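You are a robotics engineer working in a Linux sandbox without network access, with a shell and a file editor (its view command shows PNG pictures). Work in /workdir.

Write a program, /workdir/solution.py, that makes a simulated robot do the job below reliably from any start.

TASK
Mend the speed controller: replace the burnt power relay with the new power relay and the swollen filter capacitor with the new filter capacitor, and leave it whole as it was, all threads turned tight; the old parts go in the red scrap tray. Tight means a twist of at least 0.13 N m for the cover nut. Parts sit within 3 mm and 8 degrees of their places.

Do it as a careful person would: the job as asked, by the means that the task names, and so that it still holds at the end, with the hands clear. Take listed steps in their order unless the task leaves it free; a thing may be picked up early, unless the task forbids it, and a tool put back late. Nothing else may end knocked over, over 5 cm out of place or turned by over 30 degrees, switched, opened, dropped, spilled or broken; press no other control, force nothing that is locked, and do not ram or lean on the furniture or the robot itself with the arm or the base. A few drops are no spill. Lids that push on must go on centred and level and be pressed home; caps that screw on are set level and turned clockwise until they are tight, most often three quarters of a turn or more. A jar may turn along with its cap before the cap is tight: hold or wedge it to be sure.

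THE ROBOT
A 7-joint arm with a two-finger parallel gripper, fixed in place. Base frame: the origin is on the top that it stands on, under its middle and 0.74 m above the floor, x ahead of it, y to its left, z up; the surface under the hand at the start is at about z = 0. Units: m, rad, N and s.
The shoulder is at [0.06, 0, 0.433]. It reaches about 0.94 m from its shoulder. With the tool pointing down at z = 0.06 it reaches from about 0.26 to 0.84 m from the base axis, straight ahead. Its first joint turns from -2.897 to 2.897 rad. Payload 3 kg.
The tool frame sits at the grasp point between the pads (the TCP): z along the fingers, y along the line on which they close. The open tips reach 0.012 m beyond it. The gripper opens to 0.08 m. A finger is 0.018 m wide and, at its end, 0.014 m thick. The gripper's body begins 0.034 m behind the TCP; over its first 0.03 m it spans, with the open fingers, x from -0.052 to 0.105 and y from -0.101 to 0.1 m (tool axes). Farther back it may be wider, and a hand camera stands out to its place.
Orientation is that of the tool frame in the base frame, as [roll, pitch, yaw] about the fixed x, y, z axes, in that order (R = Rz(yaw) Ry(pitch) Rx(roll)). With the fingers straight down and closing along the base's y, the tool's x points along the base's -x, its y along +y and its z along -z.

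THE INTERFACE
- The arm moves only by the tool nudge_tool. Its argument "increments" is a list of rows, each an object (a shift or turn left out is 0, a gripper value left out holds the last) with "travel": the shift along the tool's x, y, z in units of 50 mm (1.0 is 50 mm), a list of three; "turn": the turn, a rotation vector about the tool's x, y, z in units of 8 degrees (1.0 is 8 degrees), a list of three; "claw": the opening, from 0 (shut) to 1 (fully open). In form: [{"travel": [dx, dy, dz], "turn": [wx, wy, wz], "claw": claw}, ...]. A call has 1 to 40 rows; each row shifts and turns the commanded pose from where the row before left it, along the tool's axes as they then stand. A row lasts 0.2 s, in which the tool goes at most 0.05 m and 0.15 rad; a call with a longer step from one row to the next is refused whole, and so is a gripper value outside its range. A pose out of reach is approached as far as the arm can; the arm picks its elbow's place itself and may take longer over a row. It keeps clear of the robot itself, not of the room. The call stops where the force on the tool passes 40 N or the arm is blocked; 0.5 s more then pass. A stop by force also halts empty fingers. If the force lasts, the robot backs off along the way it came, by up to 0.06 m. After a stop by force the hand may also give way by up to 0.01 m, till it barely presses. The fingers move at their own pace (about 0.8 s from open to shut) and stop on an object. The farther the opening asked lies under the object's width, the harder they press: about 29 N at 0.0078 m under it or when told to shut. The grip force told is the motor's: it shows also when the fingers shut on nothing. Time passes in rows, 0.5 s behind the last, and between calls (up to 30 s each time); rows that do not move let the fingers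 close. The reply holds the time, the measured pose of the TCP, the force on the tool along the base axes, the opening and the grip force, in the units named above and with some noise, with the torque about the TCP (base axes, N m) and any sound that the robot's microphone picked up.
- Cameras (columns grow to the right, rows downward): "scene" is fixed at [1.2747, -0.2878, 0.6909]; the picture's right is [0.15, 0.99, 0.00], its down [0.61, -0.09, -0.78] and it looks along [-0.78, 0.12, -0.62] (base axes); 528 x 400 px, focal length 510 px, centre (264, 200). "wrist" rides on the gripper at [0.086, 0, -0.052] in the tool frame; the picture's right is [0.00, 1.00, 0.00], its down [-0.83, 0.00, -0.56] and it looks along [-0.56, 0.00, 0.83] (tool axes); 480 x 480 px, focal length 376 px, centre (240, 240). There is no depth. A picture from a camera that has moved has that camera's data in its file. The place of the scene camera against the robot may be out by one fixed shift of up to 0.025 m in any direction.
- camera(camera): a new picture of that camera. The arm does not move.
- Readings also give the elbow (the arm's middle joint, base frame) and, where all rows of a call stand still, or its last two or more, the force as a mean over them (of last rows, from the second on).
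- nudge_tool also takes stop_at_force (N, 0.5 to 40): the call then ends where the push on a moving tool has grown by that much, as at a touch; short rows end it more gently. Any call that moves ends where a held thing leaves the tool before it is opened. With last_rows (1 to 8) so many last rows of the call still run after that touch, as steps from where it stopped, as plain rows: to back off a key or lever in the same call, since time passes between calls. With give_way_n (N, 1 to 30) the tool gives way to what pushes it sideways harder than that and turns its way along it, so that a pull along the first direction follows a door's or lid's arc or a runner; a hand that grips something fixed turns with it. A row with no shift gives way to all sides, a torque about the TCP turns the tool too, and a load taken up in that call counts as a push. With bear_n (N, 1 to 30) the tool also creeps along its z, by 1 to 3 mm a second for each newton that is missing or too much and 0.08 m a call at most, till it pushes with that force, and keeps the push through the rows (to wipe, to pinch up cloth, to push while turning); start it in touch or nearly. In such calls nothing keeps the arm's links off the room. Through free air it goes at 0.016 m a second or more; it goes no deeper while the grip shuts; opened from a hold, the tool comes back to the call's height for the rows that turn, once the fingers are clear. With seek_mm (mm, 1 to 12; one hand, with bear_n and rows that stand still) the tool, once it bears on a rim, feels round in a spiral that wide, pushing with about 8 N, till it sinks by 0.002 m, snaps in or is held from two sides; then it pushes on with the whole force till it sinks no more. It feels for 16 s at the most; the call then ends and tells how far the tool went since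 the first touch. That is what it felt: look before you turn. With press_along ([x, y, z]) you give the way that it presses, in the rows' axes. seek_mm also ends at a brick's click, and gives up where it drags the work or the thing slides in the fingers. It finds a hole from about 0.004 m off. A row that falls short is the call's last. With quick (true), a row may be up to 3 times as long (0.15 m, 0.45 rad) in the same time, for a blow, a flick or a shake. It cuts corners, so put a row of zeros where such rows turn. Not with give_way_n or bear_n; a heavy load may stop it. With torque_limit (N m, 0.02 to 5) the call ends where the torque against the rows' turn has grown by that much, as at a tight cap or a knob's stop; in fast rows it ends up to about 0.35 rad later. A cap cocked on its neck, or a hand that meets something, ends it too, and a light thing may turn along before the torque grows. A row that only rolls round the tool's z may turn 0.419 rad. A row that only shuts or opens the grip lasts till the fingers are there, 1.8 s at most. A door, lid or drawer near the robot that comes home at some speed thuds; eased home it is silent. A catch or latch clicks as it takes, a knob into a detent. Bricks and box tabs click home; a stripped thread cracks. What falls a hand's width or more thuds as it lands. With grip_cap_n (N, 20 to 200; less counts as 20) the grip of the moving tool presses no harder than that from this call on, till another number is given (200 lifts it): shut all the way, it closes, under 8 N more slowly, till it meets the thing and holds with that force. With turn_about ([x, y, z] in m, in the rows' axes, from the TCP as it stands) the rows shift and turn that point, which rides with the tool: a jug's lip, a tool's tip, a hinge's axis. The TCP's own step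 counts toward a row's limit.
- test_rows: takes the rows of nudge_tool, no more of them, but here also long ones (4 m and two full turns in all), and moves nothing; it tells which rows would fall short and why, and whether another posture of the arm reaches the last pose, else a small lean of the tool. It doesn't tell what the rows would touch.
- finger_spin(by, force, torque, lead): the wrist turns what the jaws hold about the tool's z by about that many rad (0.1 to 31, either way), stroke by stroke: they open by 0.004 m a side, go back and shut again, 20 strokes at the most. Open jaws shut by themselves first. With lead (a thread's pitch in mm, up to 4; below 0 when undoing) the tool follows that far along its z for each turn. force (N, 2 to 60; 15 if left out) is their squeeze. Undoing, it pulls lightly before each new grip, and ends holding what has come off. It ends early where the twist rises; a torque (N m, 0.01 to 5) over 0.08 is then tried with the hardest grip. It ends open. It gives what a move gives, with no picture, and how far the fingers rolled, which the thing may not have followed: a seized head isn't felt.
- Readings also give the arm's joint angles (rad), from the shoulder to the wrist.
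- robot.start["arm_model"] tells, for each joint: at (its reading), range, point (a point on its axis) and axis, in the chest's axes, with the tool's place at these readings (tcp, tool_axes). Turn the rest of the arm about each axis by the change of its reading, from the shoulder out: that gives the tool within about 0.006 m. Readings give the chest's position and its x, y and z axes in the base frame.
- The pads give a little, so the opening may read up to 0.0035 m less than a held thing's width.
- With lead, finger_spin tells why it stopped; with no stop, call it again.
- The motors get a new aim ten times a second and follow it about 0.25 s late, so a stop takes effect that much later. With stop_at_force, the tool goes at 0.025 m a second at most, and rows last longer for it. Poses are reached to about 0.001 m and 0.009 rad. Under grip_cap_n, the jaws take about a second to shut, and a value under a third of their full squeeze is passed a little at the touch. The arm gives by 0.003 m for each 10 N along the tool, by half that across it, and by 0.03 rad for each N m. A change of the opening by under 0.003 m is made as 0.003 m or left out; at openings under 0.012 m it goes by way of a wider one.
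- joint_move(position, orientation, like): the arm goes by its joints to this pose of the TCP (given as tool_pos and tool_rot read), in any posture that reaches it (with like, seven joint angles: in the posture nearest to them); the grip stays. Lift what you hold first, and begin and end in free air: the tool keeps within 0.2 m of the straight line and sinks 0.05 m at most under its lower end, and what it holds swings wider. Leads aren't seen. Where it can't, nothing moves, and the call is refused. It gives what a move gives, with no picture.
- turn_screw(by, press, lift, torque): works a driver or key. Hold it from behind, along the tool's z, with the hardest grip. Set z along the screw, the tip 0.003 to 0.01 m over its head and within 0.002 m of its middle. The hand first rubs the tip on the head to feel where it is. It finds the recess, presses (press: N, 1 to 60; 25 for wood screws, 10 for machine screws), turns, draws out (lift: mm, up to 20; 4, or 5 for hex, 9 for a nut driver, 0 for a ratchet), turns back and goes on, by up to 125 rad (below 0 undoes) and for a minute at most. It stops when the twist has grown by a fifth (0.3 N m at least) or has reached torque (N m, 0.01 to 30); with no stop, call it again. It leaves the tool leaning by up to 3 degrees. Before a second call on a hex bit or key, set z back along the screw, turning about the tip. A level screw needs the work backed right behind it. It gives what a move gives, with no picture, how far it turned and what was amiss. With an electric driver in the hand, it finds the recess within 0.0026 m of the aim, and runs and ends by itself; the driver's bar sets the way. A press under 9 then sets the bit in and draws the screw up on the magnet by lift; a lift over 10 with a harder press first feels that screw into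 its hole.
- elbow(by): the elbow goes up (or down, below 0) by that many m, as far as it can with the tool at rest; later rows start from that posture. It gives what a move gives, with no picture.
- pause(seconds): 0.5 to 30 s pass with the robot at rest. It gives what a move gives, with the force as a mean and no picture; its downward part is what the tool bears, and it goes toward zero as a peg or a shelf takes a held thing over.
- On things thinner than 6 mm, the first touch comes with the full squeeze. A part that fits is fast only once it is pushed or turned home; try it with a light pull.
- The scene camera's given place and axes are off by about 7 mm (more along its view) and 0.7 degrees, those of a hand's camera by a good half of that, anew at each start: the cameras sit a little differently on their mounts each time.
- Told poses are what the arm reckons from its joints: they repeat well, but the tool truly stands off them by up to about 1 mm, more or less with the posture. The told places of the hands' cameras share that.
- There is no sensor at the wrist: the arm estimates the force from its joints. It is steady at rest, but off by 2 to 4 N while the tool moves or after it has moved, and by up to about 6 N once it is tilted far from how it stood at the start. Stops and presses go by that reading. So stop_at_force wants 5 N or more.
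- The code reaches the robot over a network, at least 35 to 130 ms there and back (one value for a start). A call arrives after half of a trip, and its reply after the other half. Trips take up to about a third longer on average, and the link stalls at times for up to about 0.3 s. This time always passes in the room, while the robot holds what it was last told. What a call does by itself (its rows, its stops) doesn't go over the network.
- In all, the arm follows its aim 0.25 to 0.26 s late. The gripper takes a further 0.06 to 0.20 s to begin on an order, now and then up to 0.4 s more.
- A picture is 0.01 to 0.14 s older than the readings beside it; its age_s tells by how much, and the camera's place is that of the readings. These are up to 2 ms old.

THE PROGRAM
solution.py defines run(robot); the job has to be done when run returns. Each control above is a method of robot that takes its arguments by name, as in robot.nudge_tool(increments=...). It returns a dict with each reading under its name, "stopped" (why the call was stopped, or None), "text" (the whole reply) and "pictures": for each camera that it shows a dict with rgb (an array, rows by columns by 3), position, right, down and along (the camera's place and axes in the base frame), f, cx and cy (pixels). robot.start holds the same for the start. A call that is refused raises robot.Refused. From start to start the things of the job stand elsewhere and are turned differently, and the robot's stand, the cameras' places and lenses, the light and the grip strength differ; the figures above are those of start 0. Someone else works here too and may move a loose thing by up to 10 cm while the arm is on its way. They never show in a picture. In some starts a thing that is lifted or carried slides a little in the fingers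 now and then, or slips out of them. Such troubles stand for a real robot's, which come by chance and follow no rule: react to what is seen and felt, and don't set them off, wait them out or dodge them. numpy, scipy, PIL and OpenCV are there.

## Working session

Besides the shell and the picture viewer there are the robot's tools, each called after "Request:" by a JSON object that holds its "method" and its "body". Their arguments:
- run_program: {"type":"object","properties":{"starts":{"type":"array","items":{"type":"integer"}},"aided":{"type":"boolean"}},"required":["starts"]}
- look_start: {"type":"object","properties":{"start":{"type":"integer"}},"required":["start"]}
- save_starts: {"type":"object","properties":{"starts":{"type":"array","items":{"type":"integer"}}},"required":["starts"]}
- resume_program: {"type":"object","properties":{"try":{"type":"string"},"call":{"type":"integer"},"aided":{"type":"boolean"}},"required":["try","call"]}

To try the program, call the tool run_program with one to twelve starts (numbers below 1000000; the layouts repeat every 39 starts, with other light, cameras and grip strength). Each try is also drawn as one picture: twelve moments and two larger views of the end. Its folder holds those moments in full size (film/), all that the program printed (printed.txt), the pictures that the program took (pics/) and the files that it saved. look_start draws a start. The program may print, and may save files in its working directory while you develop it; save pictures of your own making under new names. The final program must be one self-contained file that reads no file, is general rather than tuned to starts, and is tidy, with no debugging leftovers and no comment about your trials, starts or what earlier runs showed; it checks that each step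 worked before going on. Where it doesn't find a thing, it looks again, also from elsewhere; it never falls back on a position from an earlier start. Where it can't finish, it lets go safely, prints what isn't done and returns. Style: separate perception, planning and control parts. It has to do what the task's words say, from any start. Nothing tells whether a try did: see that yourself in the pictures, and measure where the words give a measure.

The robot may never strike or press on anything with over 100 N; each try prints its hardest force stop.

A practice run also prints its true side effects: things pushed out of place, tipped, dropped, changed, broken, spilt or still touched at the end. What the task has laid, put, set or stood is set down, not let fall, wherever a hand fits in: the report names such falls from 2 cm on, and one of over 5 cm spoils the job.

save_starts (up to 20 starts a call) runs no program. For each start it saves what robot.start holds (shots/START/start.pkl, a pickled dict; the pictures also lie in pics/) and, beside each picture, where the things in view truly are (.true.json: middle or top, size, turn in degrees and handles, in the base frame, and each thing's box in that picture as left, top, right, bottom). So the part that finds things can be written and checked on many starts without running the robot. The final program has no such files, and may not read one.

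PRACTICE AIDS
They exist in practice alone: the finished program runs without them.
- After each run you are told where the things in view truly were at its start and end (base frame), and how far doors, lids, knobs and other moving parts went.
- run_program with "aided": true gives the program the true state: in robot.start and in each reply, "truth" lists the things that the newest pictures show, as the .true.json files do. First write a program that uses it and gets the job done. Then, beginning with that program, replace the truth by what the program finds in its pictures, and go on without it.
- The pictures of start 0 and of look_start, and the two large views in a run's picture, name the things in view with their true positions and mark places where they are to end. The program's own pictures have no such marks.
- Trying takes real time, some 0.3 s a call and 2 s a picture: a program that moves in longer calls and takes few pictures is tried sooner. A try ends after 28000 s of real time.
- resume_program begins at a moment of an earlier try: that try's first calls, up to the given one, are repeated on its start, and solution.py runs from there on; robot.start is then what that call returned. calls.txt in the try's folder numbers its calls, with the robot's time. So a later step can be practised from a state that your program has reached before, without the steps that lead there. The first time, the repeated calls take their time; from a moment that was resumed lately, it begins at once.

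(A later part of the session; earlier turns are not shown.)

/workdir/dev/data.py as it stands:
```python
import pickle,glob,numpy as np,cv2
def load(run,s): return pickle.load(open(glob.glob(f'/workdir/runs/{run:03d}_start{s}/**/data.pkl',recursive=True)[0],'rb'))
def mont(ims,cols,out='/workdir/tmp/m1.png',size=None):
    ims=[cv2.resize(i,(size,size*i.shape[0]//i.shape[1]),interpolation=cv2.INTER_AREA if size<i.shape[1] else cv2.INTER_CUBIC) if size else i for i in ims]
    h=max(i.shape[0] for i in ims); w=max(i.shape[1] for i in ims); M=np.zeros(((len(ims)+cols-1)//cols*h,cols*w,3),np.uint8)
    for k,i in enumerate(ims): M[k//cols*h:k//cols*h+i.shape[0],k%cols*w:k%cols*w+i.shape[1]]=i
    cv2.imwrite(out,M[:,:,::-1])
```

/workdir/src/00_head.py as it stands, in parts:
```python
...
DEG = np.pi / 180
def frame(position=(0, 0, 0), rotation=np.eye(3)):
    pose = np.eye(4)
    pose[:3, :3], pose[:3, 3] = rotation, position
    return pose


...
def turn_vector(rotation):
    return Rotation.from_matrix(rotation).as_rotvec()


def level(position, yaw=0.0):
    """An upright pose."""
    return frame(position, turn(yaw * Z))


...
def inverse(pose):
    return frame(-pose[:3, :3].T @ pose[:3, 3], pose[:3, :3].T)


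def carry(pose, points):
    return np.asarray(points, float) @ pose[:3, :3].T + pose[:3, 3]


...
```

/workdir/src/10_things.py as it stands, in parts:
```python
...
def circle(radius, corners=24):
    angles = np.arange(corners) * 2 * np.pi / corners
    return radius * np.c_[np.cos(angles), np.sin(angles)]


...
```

View /workdir/tmp/m1.png

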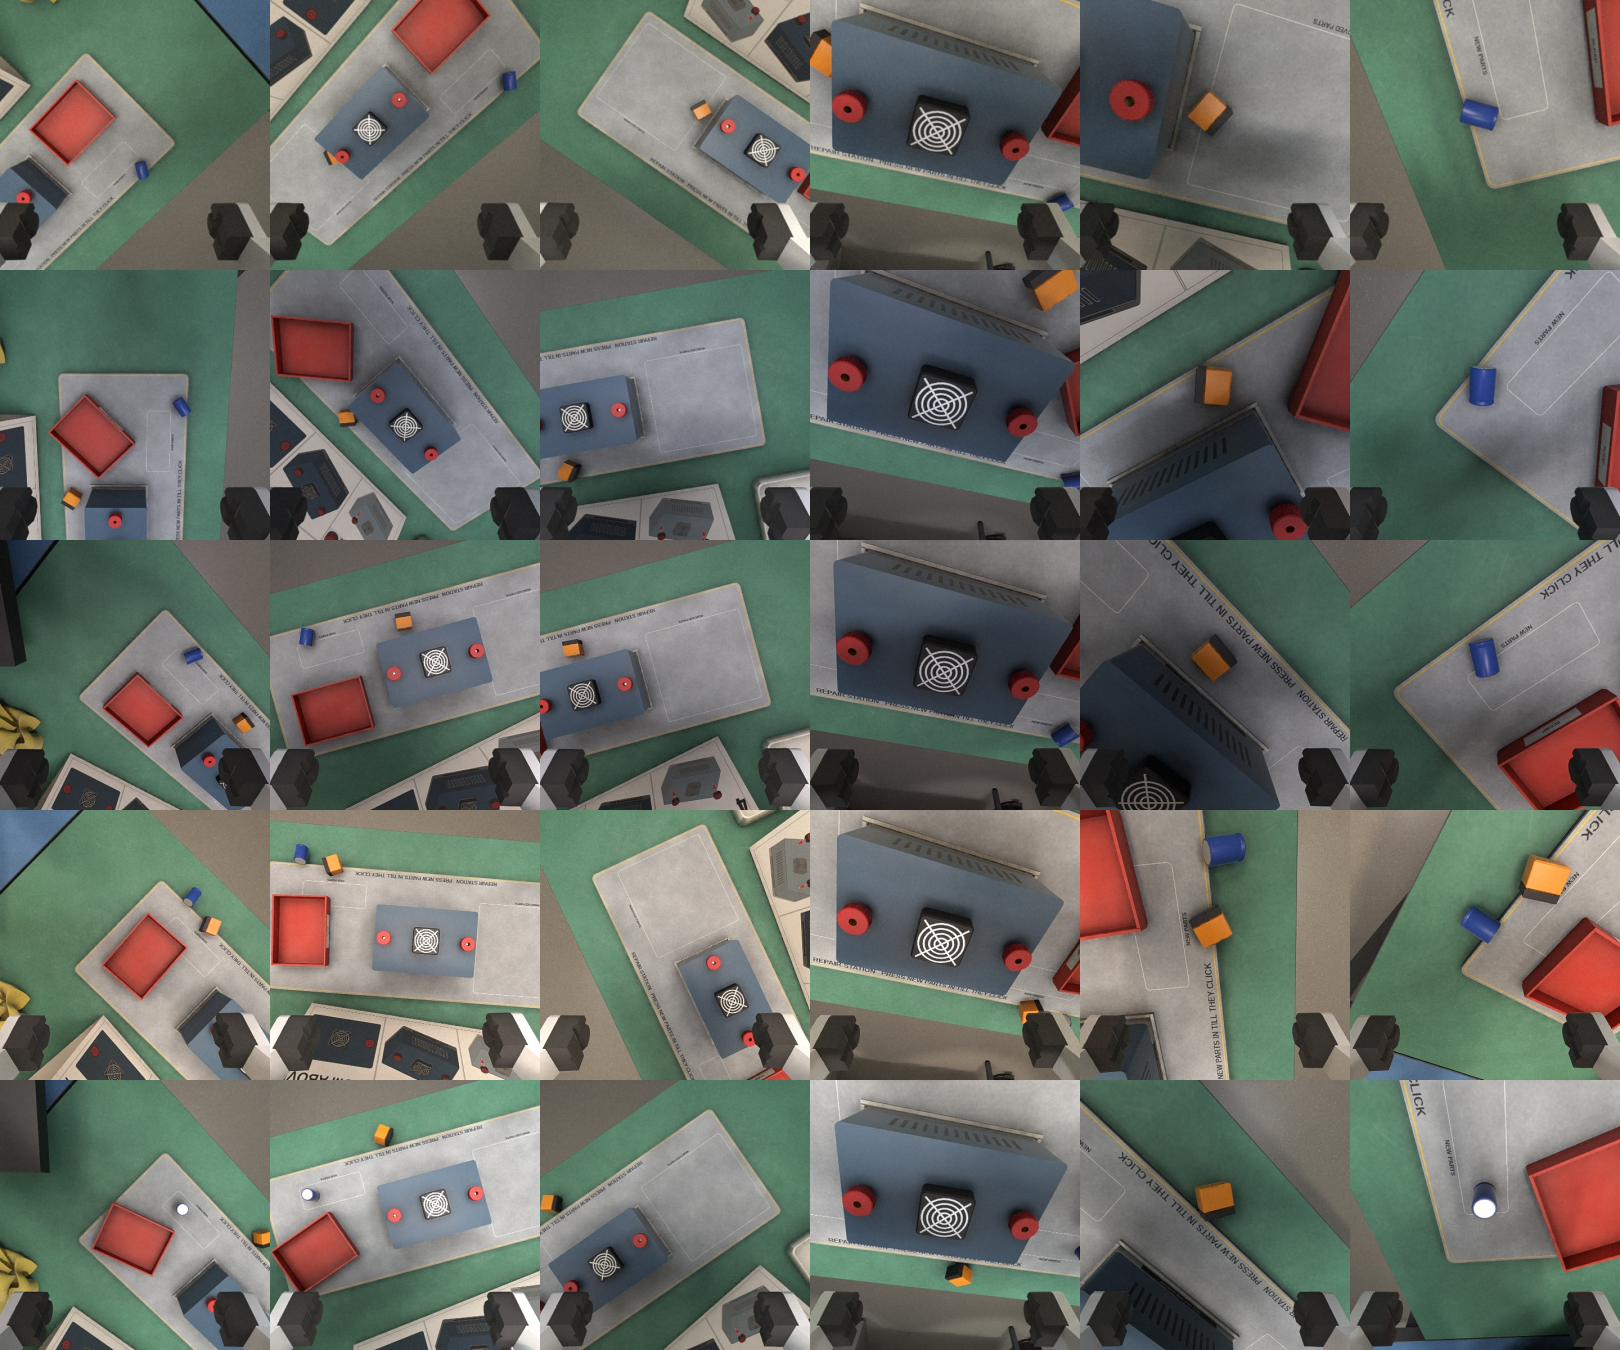

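View /workdir/tmp/m2.png

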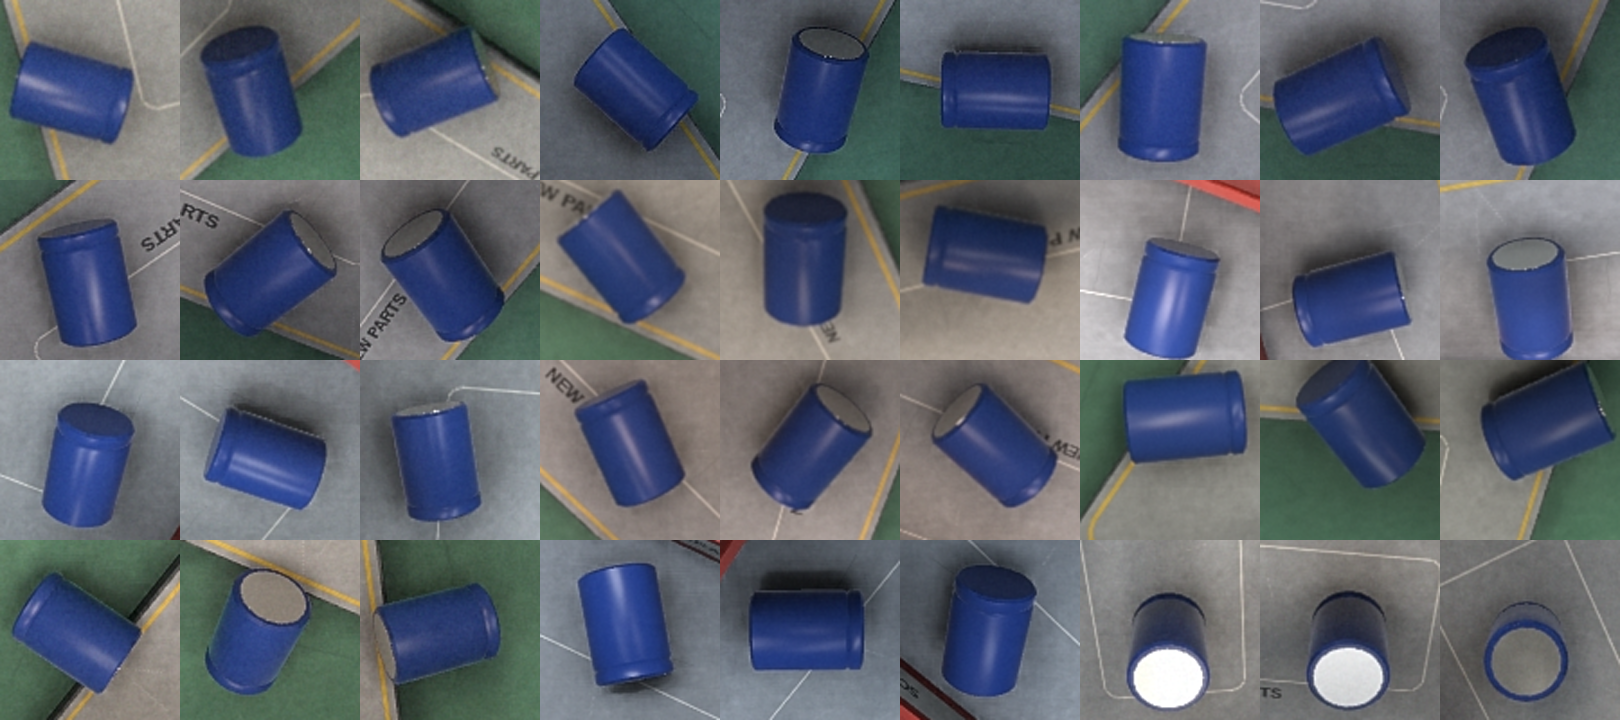

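```bash
cd /workdir; cat > tmp/a.py <<'E'
import sys; sys.path.insert(0,'dev'); sys.path.insert(0,'.')
from data import *; from solution import *
np.set_printoptions(precision=2,suppress=True,linewidth=200)
def proj(c,P):
    d=np.array(P)-c['position']; z=d@c['along']; return np.c_[c['cx']+c['f']*(d@c['right'])/z,c['cy']+c['f']*(d@c['down'])/z]
def col(c,P):
    uv=proj(c,P).astype(int); ok=(uv>2).all(1)&(uv[:,0]<c['rgb'].shape[1]-2)&(uv[:,1]<340)
    return np.median(c['rgb'][uv[ok,1],uv[ok,0]],axis=0) if ok.any() else np.full(3,np.nan)
def white(rgb):
    p=rgb[::4,::4].reshape(-1,3).astype(float); p=p[(p.max(1)<245)&(p.mean(1)>70)]; g=np.ones(3)
    for lim in (0.2,0.12,0.08):
        q=p/g; s=1-q.min(1)/q.max(1); k=p[s<lim]; g=np.median(k/k.mean(1,keepdims=True),axis=0)
    return g
def hs(c):
    h=cv2.cvtColor(np.float32(c/255).reshape(1,1,3),cv2.COLOR_RGB2HSV)[0,0]; return f'{(h[0]+30)%360-30:4.0f}/{h[1]:.2f}'
for s in range(12):
    d=load(19,s); T={t['name']:t for x in d for t in x['truth']}; c=T['vented cover']; B=level((*c['centre'][:2],0),c['yaw']*DEG)
    mat=carry(B,[(x,y,0.008) for x in np.linspace(-.28,-.15,6) for y in np.linspace(-.08,.08,6)])
    m=col(d[3]['pic'],mat); g=m/m.mean(); ms=col(d[0]['pic'],mat)
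    o=f'{s:2d} mat {m} {g} auto {white(d[3]["pic"]["rgb"])} {white(d[10]["pic"]["rgb"])} sc {ms/ms.mean()} {white(d[0]["pic"]["rgb"])} |'
    ring=np.c_[circle(0.007),np.full(24,0.089)]
    o+=' nut '+hs(col(d[2]['pic'],carry(B,ring+[0.064,0,0]))/g)+' cov '+hs(col(d[2]['pic'],carry(B,[(.04,.03,.076),(-.04,-.03,.076),(.04,-.03,.076)]))/g)+hs(col(d[5]['pic'],carry(B,[(.04,.03,.076),(-.04,-.03,.076),(.04,-.03,.076)]))/g)
    o+=' rel '+hs(col(d[11]['pic'],np.array([T['new power relay']['centre']])+[0,0,.008])/g)+' cap '+hs(col(d[14]['pic'],np.array([T['new filter capacitor']['centre']]))/g)+' tray '+hs(col(d[1]['pic'],np.array([T['scrap tray']['centre']]))/g)+' tab '+hs(col(d[1]['pic'],carry(B,[(.35,-.1,0),(.35,0,0),(.25,-.17,0)]))/g)
    print(o)
c=[inverse(x['tool'])@frame(x['pic']['position'],np.c_[x['pic']['right'],x['pic']['down'],x['pic']['along']]) for x in d if 'scene' not in x['tag']]
print(np.array([np.r_[m[:3,3]*1000,turn_vector(c[0][:3,:3].T@m[:3,:3])*1000] for m in c]).std(0),c[0].round(4),[x['pic']['age_s'] for x in d])
E
python3 tmp/a.py
```

```text
 0 mat [162.  159.  153.5] [1.02 1.01 0.97] auto [1.02 1.01 0.97] [1.01 1.01 0.98] sc [1.05 1.01 0.94] [1.07 1.   0.93] | nut    0/0.54 cov  205/0.27 205/0.23 rel   27/0.70 cap  227/0.67 tray    5/0.61 tab  148/0.30
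 1 mat [132.  140.  151.5] [0.94 0.99 1.07] auto [0.93 0.99 1.07] [0.94 0.99 1.07] sc [0.95 0.99 1.06] [1.   0.99 1.  ] | nut    1/0.56 cov  211/0.20 211/0.27 rel   29/0.80 cap  226/0.67 tray    4/0.58 tab  145/0.31
 2 mat [148.  149.  158.5] [0.97 0.98 1.04] auto [0.97 0.99 1.04] [0.98 0.99 1.04] sc [0.96 0.99 1.05] [1.02 1.   0.98] | nut    1/0.64 cov  208/0.21 203/0.24 rel   29/0.75 cap  227/0.61 tray    4/0.62 tab  146/0.31
 3 mat [147.5 145.  149.5] [1.   0.98 1.01] auto [1.   0.99 1.01] [1.   0.99 1.01] sc [1.03 0.99 0.98] [1.09 0.99 0.91] | nut    2/0.58 cov  213/0.15 219/0.23 rel   23/0.60 cap  226/0.64 tray    5/0.64 tab  144/0.28
 4 mat [150. 144. 138.] [1.04 1.   0.96] auto [1.05 1.   0.95] [1.04 1.   0.96] sc [1.03 1.01 0.96] [1.09 1.02 0.9 ] | nut    2/0.57 cov  212/0.19 213/0.22 rel   28/0.75 cap  226/0.57 tray    5/0.64 tab  142/0.29
 5 mat [194.5 193.  196. ] [1.   0.99 1.01] auto [1.   0.99 1.01] [1.   0.99 1.01] sc [1.01 1.01 0.99] [1.06 1.01 0.93] | nut   -9/0.14 cov  215/0.21 213/0.19 rel   27/0.69 cap  226/0.57 tray    4/0.61 tab  142/0.29
 6 mat [192. 200. 206.] [0.96 1.   1.03] auto [0.96 1.   1.04] [0.96 1.   1.04] sc [0.97 1.   1.03] [1.03 1.01 0.96] | nut    1/0.60 cov  212/0.21 212/0.25 rel   26/0.55 cap  226/0.64 tray    4/0.59 tab  144/0.30
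 7 mat [166.5 155.5 149.5] [1.06 0.99 0.95] auto [1.06 0.99 0.95] [1.05 0.99 0.96] sc [1.03 1.   0.98] [1.08 1.01 0.92] | nut    1/0.59 cov  215/0.20 217/0.24 rel   28/0.73 cap  226/0.60 tray    5/0.61 tab  145/0.29
 8 mat [181. 182. 173.] [1.01 1.02 0.97] auto [1.02 1.02 0.96] [1.01 1.02 0.97] sc [1.03 1.01 0.96] [1.1  1.01 0.89] | nut  287/0.05 cov  215/0.17 210/0.24 rel   24/0.58 cap  226/0.63 tray    5/0.62 tab  151/0.30
 9 mat [190.5 183.  175. ] [1.04 1.   0.96] auto [1.05 1.   0.95] [1.06 1.   0.94] sc [1.09 0.99 0.93] [1.13 0.99 0.87] | nut    2/0.40 cov  212/0.20 212/0.20 rel   30/0.63 cap  228/0.52 tray    5/0.62 tab  142/0.27
10 mat [135.5 146.  157. ] [0.93 1.   1.07] auto [0.93 1.   1.07] [0.92 1.   1.08] sc [nan nan nan] [1.01 1.   0.99] | nut    1/0.57 cov  215/0.19 209/0.24 rel   27/0.76 cap  229/0.53 tray    4/0.61 tab  147/0.30
11 mat [152.5 152.5 150. ] [1.01 1.01 0.99] auto [1.   1.   0.99] [1.01 1.   0.99] sc [0.98 1.   1.01] [1.03 1.01 0.96] | nut    1/0.49 cov  213/0.19 212/0.24 rel   29/0.84 cap  232/0.39 tray    4/0.62 tab  143/0.29
[0.43 0.39 0.18 1.33 0.99 1.  ] [[ 0.   -0.83 -0.56  0.09]
 [ 1.   -0.    0.   -0.  ]
 [-0.   -0.56  0.83 -0.05]
 [ 0.    0.    0.    1.  ]] [0.118, 0.11, 0.137, 0.133, 0.132, 0.14, 0.114, 0.131, 0.113, 0.128, 0.126, 0.11, 0.127, 0.133, 0.114, 0.141]
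```

```bash
cd /workdir; cat > tmp/a.py <<'E'
import sys; sys.path.insert(0,'dev'); from data import *
ims=[]
for s in (5,8):
    d=load(19,s); ims+=[d[i]['pic']['rgb'] for i in (2,4,6,8)]
mont(ims,4,size=400)
E
python3 tmp/a.py
```

```text
(no output)
```

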